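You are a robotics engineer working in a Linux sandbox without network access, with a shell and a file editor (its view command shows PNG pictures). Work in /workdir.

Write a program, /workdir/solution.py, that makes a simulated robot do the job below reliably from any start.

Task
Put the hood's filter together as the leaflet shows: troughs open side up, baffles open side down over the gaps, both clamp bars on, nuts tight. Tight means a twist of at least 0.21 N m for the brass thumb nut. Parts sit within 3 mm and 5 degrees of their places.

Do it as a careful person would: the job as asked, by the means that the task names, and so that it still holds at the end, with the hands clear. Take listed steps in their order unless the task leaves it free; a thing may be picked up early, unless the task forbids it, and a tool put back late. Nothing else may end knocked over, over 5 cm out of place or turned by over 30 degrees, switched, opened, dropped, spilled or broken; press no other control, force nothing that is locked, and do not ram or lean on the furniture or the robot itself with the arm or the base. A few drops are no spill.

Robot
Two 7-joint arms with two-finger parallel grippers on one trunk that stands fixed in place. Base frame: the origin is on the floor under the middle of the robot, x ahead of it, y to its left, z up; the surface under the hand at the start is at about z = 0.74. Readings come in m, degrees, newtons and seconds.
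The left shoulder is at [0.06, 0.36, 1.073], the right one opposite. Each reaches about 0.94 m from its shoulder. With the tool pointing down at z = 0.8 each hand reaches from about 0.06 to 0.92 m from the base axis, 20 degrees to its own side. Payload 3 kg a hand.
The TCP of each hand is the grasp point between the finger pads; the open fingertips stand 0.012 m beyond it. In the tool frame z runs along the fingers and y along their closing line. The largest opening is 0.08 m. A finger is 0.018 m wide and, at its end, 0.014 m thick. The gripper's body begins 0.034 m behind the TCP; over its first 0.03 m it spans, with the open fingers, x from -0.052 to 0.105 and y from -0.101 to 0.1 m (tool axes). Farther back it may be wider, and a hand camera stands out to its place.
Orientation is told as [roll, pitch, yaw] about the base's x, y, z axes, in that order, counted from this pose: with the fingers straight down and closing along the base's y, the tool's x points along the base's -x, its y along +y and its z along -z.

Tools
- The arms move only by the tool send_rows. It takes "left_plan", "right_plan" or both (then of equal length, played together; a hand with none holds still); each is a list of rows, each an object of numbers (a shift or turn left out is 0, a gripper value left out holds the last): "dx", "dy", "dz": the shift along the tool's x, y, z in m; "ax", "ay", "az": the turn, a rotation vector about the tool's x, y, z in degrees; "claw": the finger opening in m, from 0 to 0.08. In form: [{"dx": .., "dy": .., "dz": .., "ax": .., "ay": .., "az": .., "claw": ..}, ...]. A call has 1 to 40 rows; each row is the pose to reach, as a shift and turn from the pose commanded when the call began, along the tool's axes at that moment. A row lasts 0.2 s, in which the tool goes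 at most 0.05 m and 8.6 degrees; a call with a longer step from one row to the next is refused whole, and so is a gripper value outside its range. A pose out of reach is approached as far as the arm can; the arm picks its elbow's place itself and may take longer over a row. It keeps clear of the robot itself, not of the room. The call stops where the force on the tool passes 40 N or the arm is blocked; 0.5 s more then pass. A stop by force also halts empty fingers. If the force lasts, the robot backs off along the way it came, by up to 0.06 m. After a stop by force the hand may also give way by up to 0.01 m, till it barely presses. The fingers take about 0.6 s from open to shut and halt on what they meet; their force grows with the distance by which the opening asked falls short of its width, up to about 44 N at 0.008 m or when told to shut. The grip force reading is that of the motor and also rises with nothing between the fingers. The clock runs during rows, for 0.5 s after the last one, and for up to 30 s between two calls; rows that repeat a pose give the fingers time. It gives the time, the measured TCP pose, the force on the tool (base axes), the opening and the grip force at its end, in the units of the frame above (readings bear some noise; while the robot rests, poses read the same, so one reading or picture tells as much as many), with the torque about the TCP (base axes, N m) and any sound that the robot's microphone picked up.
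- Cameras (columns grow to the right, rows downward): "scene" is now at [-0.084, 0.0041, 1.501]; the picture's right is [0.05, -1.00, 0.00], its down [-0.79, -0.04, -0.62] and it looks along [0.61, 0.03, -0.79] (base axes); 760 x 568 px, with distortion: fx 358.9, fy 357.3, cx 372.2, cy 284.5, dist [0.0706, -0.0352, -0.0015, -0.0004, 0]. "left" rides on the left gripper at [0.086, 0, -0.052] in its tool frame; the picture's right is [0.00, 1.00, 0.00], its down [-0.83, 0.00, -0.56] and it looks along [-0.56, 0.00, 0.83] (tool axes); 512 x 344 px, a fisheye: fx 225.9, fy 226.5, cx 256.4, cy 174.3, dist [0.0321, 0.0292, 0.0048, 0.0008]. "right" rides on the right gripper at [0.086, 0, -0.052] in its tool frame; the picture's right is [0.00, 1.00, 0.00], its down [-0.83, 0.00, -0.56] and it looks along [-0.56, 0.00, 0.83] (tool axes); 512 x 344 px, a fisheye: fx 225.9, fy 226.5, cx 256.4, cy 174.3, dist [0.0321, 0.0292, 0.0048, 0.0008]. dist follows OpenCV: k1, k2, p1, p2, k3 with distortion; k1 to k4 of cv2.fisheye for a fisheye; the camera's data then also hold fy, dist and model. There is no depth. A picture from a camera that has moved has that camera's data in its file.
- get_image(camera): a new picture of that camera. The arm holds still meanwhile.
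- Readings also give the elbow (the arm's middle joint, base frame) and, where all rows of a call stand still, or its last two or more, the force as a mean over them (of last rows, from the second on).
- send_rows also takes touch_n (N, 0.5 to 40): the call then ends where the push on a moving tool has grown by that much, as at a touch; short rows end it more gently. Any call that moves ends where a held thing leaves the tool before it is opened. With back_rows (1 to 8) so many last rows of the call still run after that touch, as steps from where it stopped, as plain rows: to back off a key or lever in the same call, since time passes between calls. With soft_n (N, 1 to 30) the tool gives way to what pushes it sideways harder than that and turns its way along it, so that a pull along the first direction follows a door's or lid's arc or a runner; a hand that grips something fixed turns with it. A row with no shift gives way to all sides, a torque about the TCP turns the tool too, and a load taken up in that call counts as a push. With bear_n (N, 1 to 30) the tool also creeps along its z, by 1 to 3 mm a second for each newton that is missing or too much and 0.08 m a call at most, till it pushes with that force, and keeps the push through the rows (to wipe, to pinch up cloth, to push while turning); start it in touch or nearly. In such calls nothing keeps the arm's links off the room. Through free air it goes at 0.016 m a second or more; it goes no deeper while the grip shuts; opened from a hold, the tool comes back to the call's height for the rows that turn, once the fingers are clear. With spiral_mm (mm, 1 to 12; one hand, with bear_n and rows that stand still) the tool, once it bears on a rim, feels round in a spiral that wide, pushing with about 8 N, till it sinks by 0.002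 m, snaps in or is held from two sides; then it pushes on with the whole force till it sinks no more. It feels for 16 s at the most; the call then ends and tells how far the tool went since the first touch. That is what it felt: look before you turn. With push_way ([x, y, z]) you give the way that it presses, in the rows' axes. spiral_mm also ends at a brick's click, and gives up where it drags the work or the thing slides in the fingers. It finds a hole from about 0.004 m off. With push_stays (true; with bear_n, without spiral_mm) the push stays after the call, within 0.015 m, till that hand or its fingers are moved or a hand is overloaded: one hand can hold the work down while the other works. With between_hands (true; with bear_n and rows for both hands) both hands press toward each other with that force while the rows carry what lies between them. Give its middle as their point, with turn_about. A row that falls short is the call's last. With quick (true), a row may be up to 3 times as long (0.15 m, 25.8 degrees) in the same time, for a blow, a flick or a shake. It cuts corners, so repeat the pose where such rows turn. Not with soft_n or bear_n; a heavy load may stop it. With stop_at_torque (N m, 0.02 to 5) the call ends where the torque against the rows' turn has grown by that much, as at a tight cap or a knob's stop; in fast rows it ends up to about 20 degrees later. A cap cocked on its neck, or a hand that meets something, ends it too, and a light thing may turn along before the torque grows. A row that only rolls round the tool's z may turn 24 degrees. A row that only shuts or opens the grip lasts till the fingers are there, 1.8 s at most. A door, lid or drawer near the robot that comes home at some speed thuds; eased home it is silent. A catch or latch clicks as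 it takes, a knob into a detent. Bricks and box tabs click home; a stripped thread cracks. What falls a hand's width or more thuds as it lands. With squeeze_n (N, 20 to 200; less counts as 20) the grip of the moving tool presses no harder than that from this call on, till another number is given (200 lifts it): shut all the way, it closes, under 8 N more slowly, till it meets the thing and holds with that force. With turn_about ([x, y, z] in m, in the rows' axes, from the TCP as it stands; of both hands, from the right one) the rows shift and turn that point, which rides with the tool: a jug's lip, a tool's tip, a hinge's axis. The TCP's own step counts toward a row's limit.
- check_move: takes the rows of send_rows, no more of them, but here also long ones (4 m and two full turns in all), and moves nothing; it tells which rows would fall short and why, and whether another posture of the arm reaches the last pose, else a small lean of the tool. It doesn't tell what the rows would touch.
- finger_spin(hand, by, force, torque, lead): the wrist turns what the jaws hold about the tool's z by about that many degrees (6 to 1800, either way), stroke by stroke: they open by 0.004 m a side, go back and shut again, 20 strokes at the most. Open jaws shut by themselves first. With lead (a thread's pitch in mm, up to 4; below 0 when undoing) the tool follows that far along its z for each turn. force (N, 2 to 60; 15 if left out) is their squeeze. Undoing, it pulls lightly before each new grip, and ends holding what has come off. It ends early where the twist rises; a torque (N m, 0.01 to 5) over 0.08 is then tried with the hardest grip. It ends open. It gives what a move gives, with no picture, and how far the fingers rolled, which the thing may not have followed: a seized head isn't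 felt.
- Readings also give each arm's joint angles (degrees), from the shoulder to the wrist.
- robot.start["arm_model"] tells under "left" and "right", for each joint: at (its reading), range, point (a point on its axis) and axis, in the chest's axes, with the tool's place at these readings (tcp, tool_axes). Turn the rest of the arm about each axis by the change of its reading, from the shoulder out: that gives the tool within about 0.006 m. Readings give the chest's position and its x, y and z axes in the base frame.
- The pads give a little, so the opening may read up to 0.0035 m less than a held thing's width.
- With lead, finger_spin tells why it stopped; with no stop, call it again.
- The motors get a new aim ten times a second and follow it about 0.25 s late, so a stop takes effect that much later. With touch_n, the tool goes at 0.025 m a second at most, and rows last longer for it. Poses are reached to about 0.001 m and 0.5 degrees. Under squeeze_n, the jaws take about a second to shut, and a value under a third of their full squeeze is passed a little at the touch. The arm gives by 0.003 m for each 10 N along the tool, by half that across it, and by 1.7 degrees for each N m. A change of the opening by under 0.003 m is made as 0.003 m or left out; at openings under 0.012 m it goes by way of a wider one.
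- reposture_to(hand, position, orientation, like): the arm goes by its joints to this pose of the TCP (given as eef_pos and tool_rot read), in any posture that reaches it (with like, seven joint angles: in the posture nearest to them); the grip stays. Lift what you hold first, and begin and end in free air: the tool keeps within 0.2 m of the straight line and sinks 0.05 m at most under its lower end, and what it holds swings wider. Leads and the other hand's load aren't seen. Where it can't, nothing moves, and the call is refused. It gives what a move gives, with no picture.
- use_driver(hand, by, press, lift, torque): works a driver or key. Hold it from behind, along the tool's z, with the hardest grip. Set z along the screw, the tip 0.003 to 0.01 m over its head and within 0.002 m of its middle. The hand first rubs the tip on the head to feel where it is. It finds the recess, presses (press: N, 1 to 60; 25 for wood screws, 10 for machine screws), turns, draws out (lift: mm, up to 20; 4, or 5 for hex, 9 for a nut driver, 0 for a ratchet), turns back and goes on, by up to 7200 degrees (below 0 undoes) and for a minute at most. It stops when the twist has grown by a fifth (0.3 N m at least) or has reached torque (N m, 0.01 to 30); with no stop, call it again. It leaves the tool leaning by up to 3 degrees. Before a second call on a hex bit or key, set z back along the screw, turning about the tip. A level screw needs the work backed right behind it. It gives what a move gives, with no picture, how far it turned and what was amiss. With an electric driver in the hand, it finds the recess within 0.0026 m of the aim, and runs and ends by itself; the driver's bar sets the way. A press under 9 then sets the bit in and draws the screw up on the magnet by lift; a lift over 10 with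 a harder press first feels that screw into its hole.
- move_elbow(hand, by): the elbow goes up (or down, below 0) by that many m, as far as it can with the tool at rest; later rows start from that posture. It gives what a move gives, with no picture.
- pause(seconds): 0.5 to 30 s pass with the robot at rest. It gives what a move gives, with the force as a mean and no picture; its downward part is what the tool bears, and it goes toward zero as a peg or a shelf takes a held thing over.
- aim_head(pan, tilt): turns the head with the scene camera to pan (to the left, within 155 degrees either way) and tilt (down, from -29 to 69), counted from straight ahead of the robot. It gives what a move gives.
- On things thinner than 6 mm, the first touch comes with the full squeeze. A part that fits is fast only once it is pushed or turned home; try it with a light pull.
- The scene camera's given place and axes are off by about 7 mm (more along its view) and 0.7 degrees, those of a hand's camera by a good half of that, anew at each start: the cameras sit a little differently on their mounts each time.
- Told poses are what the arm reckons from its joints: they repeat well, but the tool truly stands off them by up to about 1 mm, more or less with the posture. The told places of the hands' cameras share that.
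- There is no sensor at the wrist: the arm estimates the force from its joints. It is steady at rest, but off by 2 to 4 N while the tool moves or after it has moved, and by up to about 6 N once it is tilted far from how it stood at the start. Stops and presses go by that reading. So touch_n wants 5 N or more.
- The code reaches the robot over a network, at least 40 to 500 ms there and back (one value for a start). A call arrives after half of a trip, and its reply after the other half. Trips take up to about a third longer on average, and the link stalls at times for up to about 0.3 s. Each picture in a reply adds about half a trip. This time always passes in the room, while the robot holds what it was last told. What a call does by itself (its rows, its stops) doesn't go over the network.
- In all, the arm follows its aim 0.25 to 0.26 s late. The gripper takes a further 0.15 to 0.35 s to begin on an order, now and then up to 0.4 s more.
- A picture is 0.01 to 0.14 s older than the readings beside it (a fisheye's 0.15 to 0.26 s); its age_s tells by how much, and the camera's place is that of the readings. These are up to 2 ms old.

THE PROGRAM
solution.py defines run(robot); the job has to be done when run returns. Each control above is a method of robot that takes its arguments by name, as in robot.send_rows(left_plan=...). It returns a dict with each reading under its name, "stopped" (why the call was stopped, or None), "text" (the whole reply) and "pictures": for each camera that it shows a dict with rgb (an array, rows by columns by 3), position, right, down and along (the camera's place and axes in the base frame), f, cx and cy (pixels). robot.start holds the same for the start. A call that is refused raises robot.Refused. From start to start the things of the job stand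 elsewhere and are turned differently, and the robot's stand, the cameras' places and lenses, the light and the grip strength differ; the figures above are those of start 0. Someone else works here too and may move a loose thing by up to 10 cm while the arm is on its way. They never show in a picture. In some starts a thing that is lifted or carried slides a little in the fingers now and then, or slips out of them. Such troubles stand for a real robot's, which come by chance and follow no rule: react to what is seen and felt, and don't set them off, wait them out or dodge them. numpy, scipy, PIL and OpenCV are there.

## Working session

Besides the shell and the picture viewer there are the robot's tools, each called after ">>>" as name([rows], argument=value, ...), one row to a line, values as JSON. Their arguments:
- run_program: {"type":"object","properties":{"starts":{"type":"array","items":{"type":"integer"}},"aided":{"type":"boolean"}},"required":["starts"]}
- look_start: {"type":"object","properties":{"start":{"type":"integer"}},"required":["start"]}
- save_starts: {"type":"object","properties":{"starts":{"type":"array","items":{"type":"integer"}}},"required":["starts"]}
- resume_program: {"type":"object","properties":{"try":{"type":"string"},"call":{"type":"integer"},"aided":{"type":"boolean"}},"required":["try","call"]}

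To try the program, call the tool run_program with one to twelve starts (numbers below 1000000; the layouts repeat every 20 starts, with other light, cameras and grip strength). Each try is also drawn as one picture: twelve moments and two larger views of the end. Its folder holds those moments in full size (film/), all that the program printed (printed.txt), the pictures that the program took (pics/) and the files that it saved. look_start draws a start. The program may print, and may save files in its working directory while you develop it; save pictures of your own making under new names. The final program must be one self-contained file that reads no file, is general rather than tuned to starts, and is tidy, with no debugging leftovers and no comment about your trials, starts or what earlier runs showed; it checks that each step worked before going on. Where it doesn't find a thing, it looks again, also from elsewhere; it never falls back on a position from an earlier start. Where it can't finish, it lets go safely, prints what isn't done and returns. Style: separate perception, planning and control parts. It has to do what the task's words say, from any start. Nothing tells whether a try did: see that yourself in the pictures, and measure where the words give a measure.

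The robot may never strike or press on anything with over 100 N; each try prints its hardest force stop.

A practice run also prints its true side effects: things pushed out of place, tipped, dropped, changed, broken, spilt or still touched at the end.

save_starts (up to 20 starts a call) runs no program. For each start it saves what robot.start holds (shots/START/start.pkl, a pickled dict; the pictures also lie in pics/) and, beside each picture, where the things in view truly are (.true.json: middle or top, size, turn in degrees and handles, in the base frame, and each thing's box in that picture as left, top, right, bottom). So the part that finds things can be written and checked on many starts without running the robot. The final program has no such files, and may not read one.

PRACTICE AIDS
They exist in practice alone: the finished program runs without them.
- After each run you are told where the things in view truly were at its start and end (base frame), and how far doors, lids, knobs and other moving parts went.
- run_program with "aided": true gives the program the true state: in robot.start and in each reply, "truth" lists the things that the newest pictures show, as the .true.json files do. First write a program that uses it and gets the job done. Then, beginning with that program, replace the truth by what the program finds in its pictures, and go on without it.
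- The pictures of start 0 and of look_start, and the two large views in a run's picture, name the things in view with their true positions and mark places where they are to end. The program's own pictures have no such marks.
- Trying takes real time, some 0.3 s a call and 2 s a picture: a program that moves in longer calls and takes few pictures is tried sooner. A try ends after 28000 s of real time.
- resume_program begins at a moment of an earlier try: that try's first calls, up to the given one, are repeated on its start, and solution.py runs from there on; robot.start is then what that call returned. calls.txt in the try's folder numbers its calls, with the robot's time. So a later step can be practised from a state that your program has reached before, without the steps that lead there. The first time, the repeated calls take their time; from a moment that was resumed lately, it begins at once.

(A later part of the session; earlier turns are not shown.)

View /workdir/tmp/m0.png

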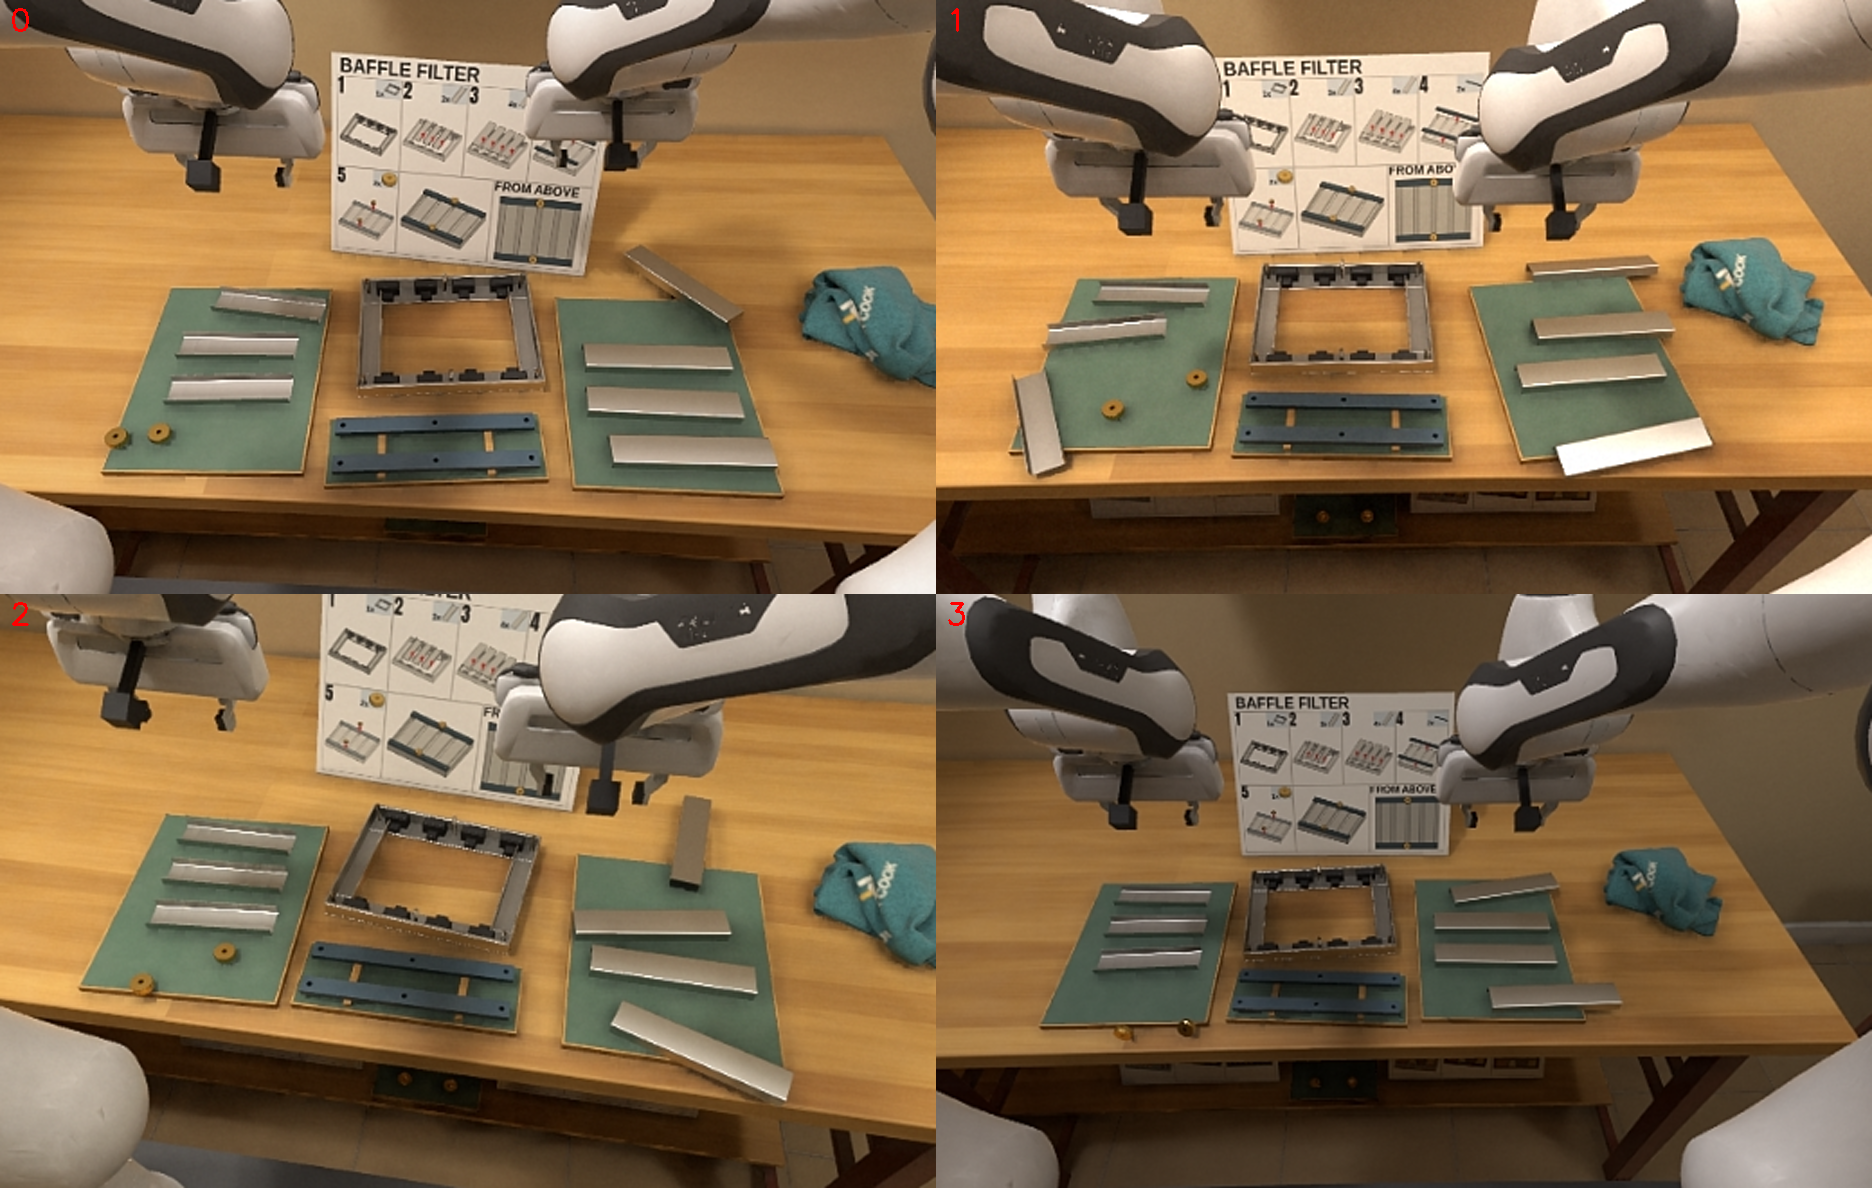

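```bash
cd /workdir; python3 -c "
import json
for s in range(3,20):
    print('--',s)
    for t in json.load(open(f'shots/{s}/pics/000_scene.true.json'))['things']:
        n=t['name'].split()[-1]
        if 'size' not in t: print('   ',t); continue
        print('  ',n,*t['centre'],'yaw',t['yaw'],'tilt',t['tilt'],t['foot_top_z'] if t['tilt'] else '', {k:v for k,v in t.items() if k not in ('name','centre','size','yaw','tilt','foot_top_z','box')} or '')
"
```

```text
-- 3
   frame 0.649 0.088 0.761 yaw -87.0 tilt 0  
   trough 0.685 0.38 0.759 yaw -2.0 tilt 0  
   trough 0.608 0.375 0.759 yaw 0.0 tilt 0  
   trough 0.531 0.37 0.759 yaw 2.0 tilt 0  
   baffle 0.69 -0.256 0.76 yaw -170.0 tilt 0  
   baffle 0.605 -0.219 0.76 yaw -1.0 tilt 0  
   baffle 0.528 -0.214 0.76 yaw -2.0 tilt 0  
   baffle 0.44 -0.294 0.76 yaw 1.0 tilt 0  
   bar 0.427 0.081 0.764 yaw -93.0 tilt 0  
   bar 0.483 0.078 0.764 yaw -93.0 tilt 0  
   nut 0.392 0.374 0.753 yaw 82.0 tilt 90 [0.734, 0.772] 
   nut 0.398 0.28 0.753 yaw 118.0 tilt 63 [0.734, 0.773] 
   board 0.567 -0.214 0.746 yaw -91.0 tilt 0  
   board 0.57 0.38 0.746 yaw -90.0 tilt 0  
   board 0.455 0.08 0.75 yaw -93.0 tilt 0  
    {'name': 'teal t-shirt', 'centre': [0.696, -0.548, 0.762], 'corners': [[0.579, -0.603, 0.745], [0.713, -0.658, 0.755], [0.791, -0.544, 0.756], [0.664, -0.442, 0.75]], 'top_z': 0.805, 'own_corners': [[0.719, -0.598, 0.743], [0.69, -0.544, 0.742], [0.757, -0.515, 0.741], [0.58, -0.592, 0.741]], 'lies_open': 0.22, 'neck': [0.66, -0.502, 0.742], 'box': [501, 230, 567, 280]}
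-- 4
   frame 0.64 -0.02 0.761 yaw -90.0 tilt 0  
   trough 0.681 0.271 0.759 yaw -8.0 tilt 0  
   trough 0.601 0.298 0.759 yaw -1.0 tilt 0  
   trough 0.467 0.388 0.759 yaw 81.0 tilt 0  
   baffle 0.766 -0.36 0.748 yaw 175.0 tilt 0  
   baffle 0.601 -0.324 0.76 yaw 4.0 tilt 0  
   baffle 0.524 -0.325 0.76 yaw 3.0 tilt 0  
   baffle 0.433 -0.394 0.76 yaw 173.0 tilt 0  
   bar 0.428 -0.02 0.764 yaw -90.0 tilt 0  
   bar 0.484 -0.02 0.764 yaw -90.0 tilt 0  
   nut 0.442 0.22 0.759 yaw 33.0 tilt 0  
   nut 0.533 0.241 0.759 yaw -16.0 tilt 0  
   board 0.567 0.282 0.746 yaw -96.0 tilt 0  
   board 0.562 -0.323 0.746 yaw -86.0 tilt 0  
   board 0.456 -0.02 0.75 yaw -90.0 tilt 0  
-- 5
   frame 0.659 0.078 0.761 yaw -92.0 tilt 0  
   trough 0.678 0.375 0.759 yaw -6.0 tilt 0  
   trough 0.601 0.375 0.759 yaw -4.0 tilt 0  
   trough 0.523 0.375 0.759 yaw -2.0 tilt 0  
   baffle 0.768 -0.26 0.756 yaw -36.0 tilt 6 [0.74, 0.773] 
   baffle 0.606 -0.22 0.76 yaw 4.0 tilt 0  
   baffle 0.529 -0.222 0.76 yaw 3.0 tilt 0  
   baffle 0.436 -0.229 0.76 yaw -176.0 tilt 0  
   bar 0.428 0.08 0.764 yaw -90.0 tilt 0  
   bar 0.484 0.08 0.764 yaw -90.0 tilt 0  
   nut 0.473 0.445 0.759 yaw -27.0 tilt 0  
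   nut 0.457 0.304 0.759 yaw -130.0 tilt 0  
   board 0.563 0.383 0.746 yaw -94.0 tilt 0  
   board 0.568 -0.219 0.746 yaw -86.0 tilt 0  
   leaflet 0.9 0.162 0.873 yaw -93.0 tilt 0  
   board 0.456 0.08 0.75 yaw -90.0 tilt 0  
-- 6
   frame 0.595 0.094 0.761 yaw -87.0 tilt 0  
   trough 0.64 0.364 0.759 yaw -4.0 tilt 0  
   trough 0.548 0.381 0.759 yaw 3.0 tilt 0  
   trough 0.417 0.497 0.759 yaw 30.0 tilt 0  
   baffle 0.714 -0.266 0.756 yaw 44.0 tilt 5 [0.74, 0.772] 
   baffle 0.55 -0.225 0.76 yaw -2.0 tilt 0  
   baffle 0.473 -0.218 0.76 yaw -3.0 tilt 0  
   baffle 0.38 -0.225 0.76 yaw 4.0 tilt 0  
   bar 0.38 0.085 0.764 yaw -93.0 tilt 0  
   bar 0.436 0.082 0.764 yaw -93.0 tilt 0  
   nut 0.38 0.376 0.759 yaw -41.0 tilt 0  
   nut 0.376 0.278 0.759 yaw 0.0 tilt 0  
   board 0.509 0.384 0.746 yaw -87.0 tilt 0  
   board 0.408 0.083 0.75 yaw -93.0 tilt 0  
   board 0.512 -0.22 0.746 yaw -92.0 tilt 0  
-- 7
   frame 0.5 0.026 0.761 yaw -88.0 tilt 0  
   trough 0.511 0.276 0.759 yaw -7.0 tilt 0  
   trough 0.449 0.338 0.759 yaw -2.0 tilt 0  
   trough 0.323 0.294 0.759 yaw -107.0 tilt 0  
   baffle 0.56 -0.247 0.76 yaw 18.0 tilt 0  
   baffle 0.458 -0.274 0.76 yaw 0.0 tilt 0  
   baffle 0.377 -0.37 0.76 yaw -178.0 tilt 0  
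   baffle 0.304 -0.274 0.76 yaw -2.0 tilt 0  
   bar 0.286 0.022 0.764 yaw -88.0 tilt 0  
   bar 0.342 0.024 0.764 yaw -88.0 tilt 0  
   nut 0.393 0.462 0.759 yaw -37.0 tilt 0  
   nut 0.251 0.375 0.759 yaw 121.0 tilt 0  
   leaflet 0.762 0.07 0.873 yaw -91.0 tilt 0  
   board 0.42 -0.27 0.746 yaw -90.0 tilt 0  
   board 0.411 0.345 0.746 yaw -92.0 tilt 0  
    {'name': 'teal t-shirt', 'centre': [0.545, -0.598, 0.762], 'corners': [[0.429, -0.654, 0.745], [0.563, -0.709, 0.755], [0.64, -0.595, 0.756], [0.514, -0.492, 0.75]], 'top_z': 0.805, 'own_corners': [[0.568, -0.649, 0.743], [0.539, -0.594, 0.742], [0.607, -0.566, 0.741], [0.43, -0.642, 0.741]], 'lies_open': 0.22, 'neck': [0.51, -0.553, 0.742], 'box': [542, 215, 623, 283]}
-- 8
   frame 0.602 -0.008 0.761 yaw -95.0 tilt 0  
   trough 0.624 0.283 0.759 yaw -3.0 tilt 0  
   trough 0.547 0.279 0.759 yaw -1.0 tilt 0  
   trough 0.469 0.276 0.759 yaw 1.0 tilt 0  
   baffle 0.673 -0.376 0.76 yaw 17.0 tilt 0  
   baffle 0.552 -0.321 0.76 yaw 0.0 tilt 0  
   baffle 0.475 -0.318 0.76 yaw -1.0 tilt 0  
   baffle 0.375 -0.359 0.76 yaw -157.0 tilt 0  
   bar 0.368 -0.017 0.764 yaw -91.0 tilt 0  
   bar 0.424 -0.018 0.764 yaw -91.0 tilt 0  
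   nut 0.386 0.345 0.759 yaw -56.0 tilt 0  
   nut 0.373 0.178 0.759 yaw -78.0 tilt 0  
   board 0.514 -0.317 0.746 yaw -90.0 tilt 0  
   board 0.509 0.285 0.746 yaw -91.0 tilt 0  
   board 0.396 -0.018 0.75 yaw -91.0 tilt 0  
   leaflet 0.879 -0.064 0.873 yaw -81.0 tilt 0  
-- 9
   frame 0.544 0.079 0.761 yaw -86.0 tilt 0  
   trough 0.6 0.478 0.759 yaw -155.0 tilt 0  
   trough 0.501 0.389 0.759 yaw -2.0 tilt 0  
   trough 0.424 0.386 0.759 yaw 0.0 tilt 0  
   baffle 0.578 -0.221 0.76 yaw -2.0 tilt 0  
   baffle 0.501 -0.222 0.76 yaw -3.0 tilt 0  
   baffle 0.424 -0.214 0.76 yaw -4.0 tilt 0  
   baffle 0.347 -0.215 0.76 yaw -5.0 tilt 0  
   bar 0.328 0.08 0.764 yaw -90.0 tilt 0  
   bar 0.384 0.08 0.764 yaw -90.0 tilt 0  
   nut 0.302 0.277 0.759 yaw 123.0 tilt 0  
   nut 0.359 0.438 0.759 yaw -18.0 tilt 0  
   board 0.463 -0.216 0.746 yaw -93.0 tilt 0  
   board 0.463 0.395 0.746 yaw -92.0 tilt 0  
   board 0.356 0.08 0.75 yaw -90.0 tilt 0  
   leaflet 0.827 0.057 0.873 yaw -106.0 tilt 0  
-- 10
   frame 0.508 0.038 0.761 yaw -88.0 tilt 0  
   trough 0.535 0.33 0.759 yaw -2.0 tilt 0  
   trough 0.47 0.4 0.759 yaw -5.0 tilt 0  
   trough 0.361 0.329 0.759 yaw -153.0 tilt 0  
   baffle 0.539 -0.238 0.76 yaw 12.0 tilt 0  
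   baffle 0.443 -0.306 0.76 yaw -169.0 tilt 0  
   baffle 0.371 -0.285 0.76 yaw 4.0 tilt 0  
   baffle 0.29 -0.276 0.76 yaw 174.0 tilt 0  
   bar 0.275 0.035 0.764 yaw -88.0 tilt 0  
   bar 0.331 0.037 0.764 yaw -88.0 tilt 0  
   nut 0.267 0.228 0.759 yaw 141.0 tilt 0  
   nut 0.247 0.383 0.752 yaw -37.0 tilt 53 [0.734, 0.77] 
   board 0.42 0.33 0.746 yaw -90.0 tilt 0  
   leaflet 0.76 0.093 0.873 yaw -97.0 tilt 0  
   board 0.41 -0.282 0.746 yaw -85.0 tilt 0  
-- 11
   frame 0.602 0.001 0.761 yaw -93.0 tilt 0  
   trough 0.659 0.24 0.759 yaw -150.0 tilt 0  
   trough 0.558 0.275 0.759 yaw 0.0 tilt 0  
   trough 0.439 0.4 0.759 yaw -66.0 tilt 0  
   baffle 0.698 -0.333 0.758 yaw -62.0 tilt 6 [0.74, 0.777] 
   baffle 0.558 -0.324 0.76 yaw 0.0 tilt 0  
   baffle 0.473 -0.406 0.76 yaw -180.0 tilt 0  
   baffle 0.404 -0.324 0.76 yaw -2.0 tilt 0  
   bar 0.388 -0.013 0.764 yaw -88.0 tilt 0  
   bar 0.444 -0.011 0.764 yaw -88.0 tilt 0  
   nut 0.501 0.248 0.759 yaw -109.0 tilt 0  
   nut 0.37 0.244 0.759 yaw -67.0 tilt 0  
   board 0.52 0.28 0.746 yaw -90.0 tilt 0  
   board 0.52 -0.32 0.746 yaw -90.0 tilt 0  
   board 0.416 -0.012 0.75 yaw -88.0 tilt 0  
-- 12
   frame 0.61 -0.009 0.761 yaw -93.0 tilt 0  
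   trough 0.635 0.28 0.759 yaw -2.0 tilt 0  
   trough 0.558 0.275 0.759 yaw 0.0 tilt 0  
   trough 0.495 0.29 0.759 yaw -176.0 tilt 0  
   baffle 0.68 -0.394 0.759 yaw 12.0 tilt 13 [0.74, 0.779] 
   baffle 0.558 -0.324 0.76 yaw 0.0 tilt 0  
   baffle 0.481 -0.32 0.76 yaw -1.0 tilt 0  
   baffle 0.389 -0.296 0.76 yaw -5.0 tilt 0  
   bar 0.375 -0.014 0.764 yaw -86.0 tilt 0  
   bar 0.431 -0.011 0.764 yaw -86.0 tilt 0  
   nut 0.373 0.365 0.759 yaw 154.0 tilt 0  
   nut 0.43 0.391 0.759 yaw 151.0 tilt 0  
   board 0.52 0.28 0.746 yaw -90.0 tilt 0  
   board 0.52 -0.32 0.746 yaw -90.0 tilt 0  
   board 0.403 -0.012 0.75 yaw -86.0 tilt 0  
   leaflet 0.874 -0.043 0.873 yaw -86.0 tilt 0  
-- 13
   frame 0.496 0.038 0.761 yaw -97.0 tilt 0  
   trough 0.537 0.413 0.759 yaw 14.0 tilt 0  
   trough 0.456 0.332 0.759 yaw 1.0 tilt 0  
   trough 0.379 0.325 0.759 yaw 3.0 tilt 0  
   baffle 0.58 -0.314 0.754 yaw -175.0 tilt 18 [0.74, 0.768] 
   baffle 0.457 -0.273 0.76 yaw 4.0 tilt 0  
   baffle 0.38 -0.274 0.76 yaw 3.0 tilt 0  
   baffle 0.303 -0.283 0.76 yaw 2.0 tilt 0  
   bar 0.269 0.037 0.764 yaw -91.0 tilt 0  
   bar 0.325 0.036 0.764 yaw -91.0 tilt 0  
   nut 0.321 0.376 0.759 yaw 164.0 tilt 0  
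   nut 0.257 0.355 0.759 yaw 151.0 tilt 0  
   board 0.418 0.336 0.746 yaw -89.0 tilt 0  
   leaflet 0.772 0.046 0.873 yaw -83.0 tilt 0  
   board 0.419 -0.271 0.746 yaw -86.0 tilt 0  
   board 0.297 0.037 0.75 yaw -91.0 tilt 0  
-- 14
   frame 0.514 0.105 0.761 yaw -90.0 tilt 0  
   trough 0.535 0.38 0.759 yaw -2.0 tilt 0  
   trough 0.47 0.348 0.759 yaw -1.0 tilt 0  
   trough 0.393 0.476 0.759 yaw -178.0 tilt 0  
   baffle 0.533 -0.248 0.76 yaw -175.0 tilt 0  
   baffle 0.458 -0.224 0.76 yaw 0.0 tilt 0  
   baffle 0.382 -0.302 0.76 yaw -11.0 tilt 0  
   baffle 0.304 -0.224 0.76 yaw -2.0 tilt 0  
   bar 0.278 0.08 0.764 yaw -90.0 tilt 0  
   bar 0.334 0.08 0.764 yaw -90.0 tilt 0  
   nut 0.275 0.455 0.759 yaw 44.0 tilt 0  
   nut 0.245 0.327 0.753 yaw 94.0 tilt 90 [0.74, 0.767] 
   board 0.42 0.38 0.746 yaw -90.0 tilt 0  
   board 0.306 0.08 0.75 yaw -90.0 tilt 0  
   board 0.42 -0.22 0.746 yaw -90.0 tilt 0  
   leaflet 0.773 0.157 0.873 yaw -98.0 tilt 0  
-- 15
   frame 0.56 0.079 0.761 yaw -89.0 tilt 0  
   trough 0.581 0.384 0.759 yaw -2.0 tilt 0  
   trough 0.502 0.41 0.759 yaw 169.0 tilt 0  
   trough 0.427 0.373 0.759 yaw 2.0 tilt 0  
   baffle 0.577 -0.213 0.76 yaw 1.0 tilt 0  
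   baffle 0.5 -0.217 0.76 yaw 0.0 tilt 0  
   baffle 0.423 -0.212 0.76 yaw -1.0 tilt 0  
   baffle 0.346 -0.215 0.76 yaw -2.0 tilt 0  
   bar 0.328 0.08 0.764 yaw -90.0 tilt 0  
   bar 0.384 0.08 0.764 yaw -90.0 tilt 0  
   nut 0.464 0.256 0.759 yaw 88.0 tilt 0  
   nut 0.359 0.456 0.759 yaw 137.0 tilt 0  
   board 0.462 -0.212 0.746 yaw -90.0 tilt 0  
   board 0.466 0.383 0.746 yaw -90.0 tilt 0  
   board 0.356 0.08 0.75 yaw -90.0 tilt 0  
   leaflet 0.832 0.045 0.873 yaw -81.0 tilt 0  
-- 16
   frame 0.651 0.034 0.761 yaw -86.0 tilt 0  
   trough 0.685 0.33 0.759 yaw -2.0 tilt 0  
   trough 0.608 0.325 0.759 yaw 0.0 tilt 0  
   trough 0.483 0.255 0.759 yaw 68.0 tilt 0  
   baffle 0.767 -0.283 0.757 yaw -61.0 tilt 5 [0.74, 0.774] 
   baffle 0.608 -0.274 0.76 yaw 0.0 tilt 0  
   baffle 0.531 -0.27 0.76 yaw -1.0 tilt 0  
   baffle 0.454 -0.274 0.76 yaw -2.0 tilt 0  
   bar 0.428 0.024 0.764 yaw -93.0 tilt 0  
   bar 0.484 0.021 0.764 yaw -93.0 tilt 0  
   nut 0.521 0.345 0.759 yaw -163.0 tilt 0  
   nut 0.448 0.401 0.759 yaw 124.0 tilt 0  
   board 0.57 -0.27 0.746 yaw -90.0 tilt 0  
   board 0.57 0.33 0.746 yaw -90.0 tilt 0  
   board 0.456 0.023 0.75 yaw -93.0 tilt 0  
-- 17
   frame 0.492 0.079 0.761 yaw -93.0 tilt 0  
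   trough 0.553 0.361 0.759 yaw 155.0 tilt 0  
   trough 0.455 0.387 0.759 yaw -3.0 tilt 0  
   trough 0.382 0.448 0.759 yaw 170.0 tilt 0  
   baffle 0.626 -0.237 0.756 yaw 41.0 tilt 6 [0.74, 0.772] 
   baffle 0.458 -0.224 0.76 yaw 0.0 tilt 0  
   baffle 0.381 -0.22 0.76 yaw -1.0 tilt 0  
   baffle 0.27 -0.201 0.754 yaw -1.0 tilt 18 [0.74, 0.768] 
   bar 0.278 0.08 0.764 yaw -90.0 tilt 0  
   bar 0.334 0.08 0.764 yaw -90.0 tilt 0  
   nut 0.254 0.282 0.759 yaw 104.0 tilt 0  
   nut 0.39 0.258 0.753 yaw 173.0 tilt 58 [0.738, 0.768] 
   board 0.417 0.393 0.746 yaw -93.0 tilt 0  
   leaflet 0.736 0.1 0.873 yaw -88.0 tilt 0  
   board 0.42 -0.22 0.746 yaw -90.0 tilt 0  
-- 18
   frame 0.54 -0.02 0.761 yaw -90.0 tilt 0  
   trough 0.585 0.28 0.759 yaw -2.0 tilt 0  
   trough 0.508 0.275 0.759 yaw 0.0 tilt 0  
   trough 0.431 0.27 0.759 yaw 2.0 tilt 0  
   baffle 0.667 -0.329 0.757 yaw -85.0 tilt 5 [0.74, 0.774] 
   baffle 0.508 -0.324 0.76 yaw 0.0 tilt 0  
   baffle 0.431 -0.32 0.76 yaw -1.0 tilt 0  
   baffle 0.354 -0.324 0.76 yaw -2.0 tilt 0  
   bar 0.325 -0.029 0.764 yaw -91.0 tilt 0  
   bar 0.381 -0.03 0.764 yaw -91.0 tilt 0  
   nut 0.356 0.363 0.759 yaw -124.0 tilt 0  
   nut 0.451 0.153 0.759 yaw 152.0 tilt 0  
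   board 0.47 -0.32 0.746 yaw -90.0 tilt 0  
   board 0.47 0.28 0.746 yaw -90.0 tilt 0  
   leaflet 0.787 -0.033 0.873 yaw -89.0 tilt 0  
   board 0.353 -0.029 0.75 yaw -91.0 tilt 0  
-- 19
   frame 0.542 -0.017 0.761 yaw -87.0 tilt 0  
   trough 0.585 0.28 0.759 yaw -2.0 tilt 0  
   trough 0.508 0.275 0.759 yaw 0.0 tilt 0  
   trough 0.431 0.27 0.759 yaw 2.0 tilt 0  
   baffle 0.659 -0.335 0.757 yaw -134.0 tilt 6 [0.74, 0.774] 
   baffle 0.508 -0.324 0.76 yaw 0.0 tilt 0  
   baffle 0.43 -0.359 0.76 yaw 11.0 tilt 0  
   baffle 0.323 -0.3 0.76 yaw -176.0 tilt 0  
   bar 0.327 -0.013 0.764 yaw -93.0 tilt 0  
   bar 0.383 -0.016 0.764 yaw -93.0 tilt 0  
   nut 0.349 0.366 0.759 yaw -133.0 tilt 0  
   nut 0.363 0.253 0.759 yaw 33.0 tilt 0  
   board 0.47 -0.32 0.746 yaw -90.0 tilt 0  
   board 0.47 0.28 0.746 yaw -90.0 tilt 0  
   board 0.355 -0.015 0.75 yaw -93.0 tilt 0  
   leaflet 0.8 0.03 0.873 yaw -100.0 tilt 0  
```

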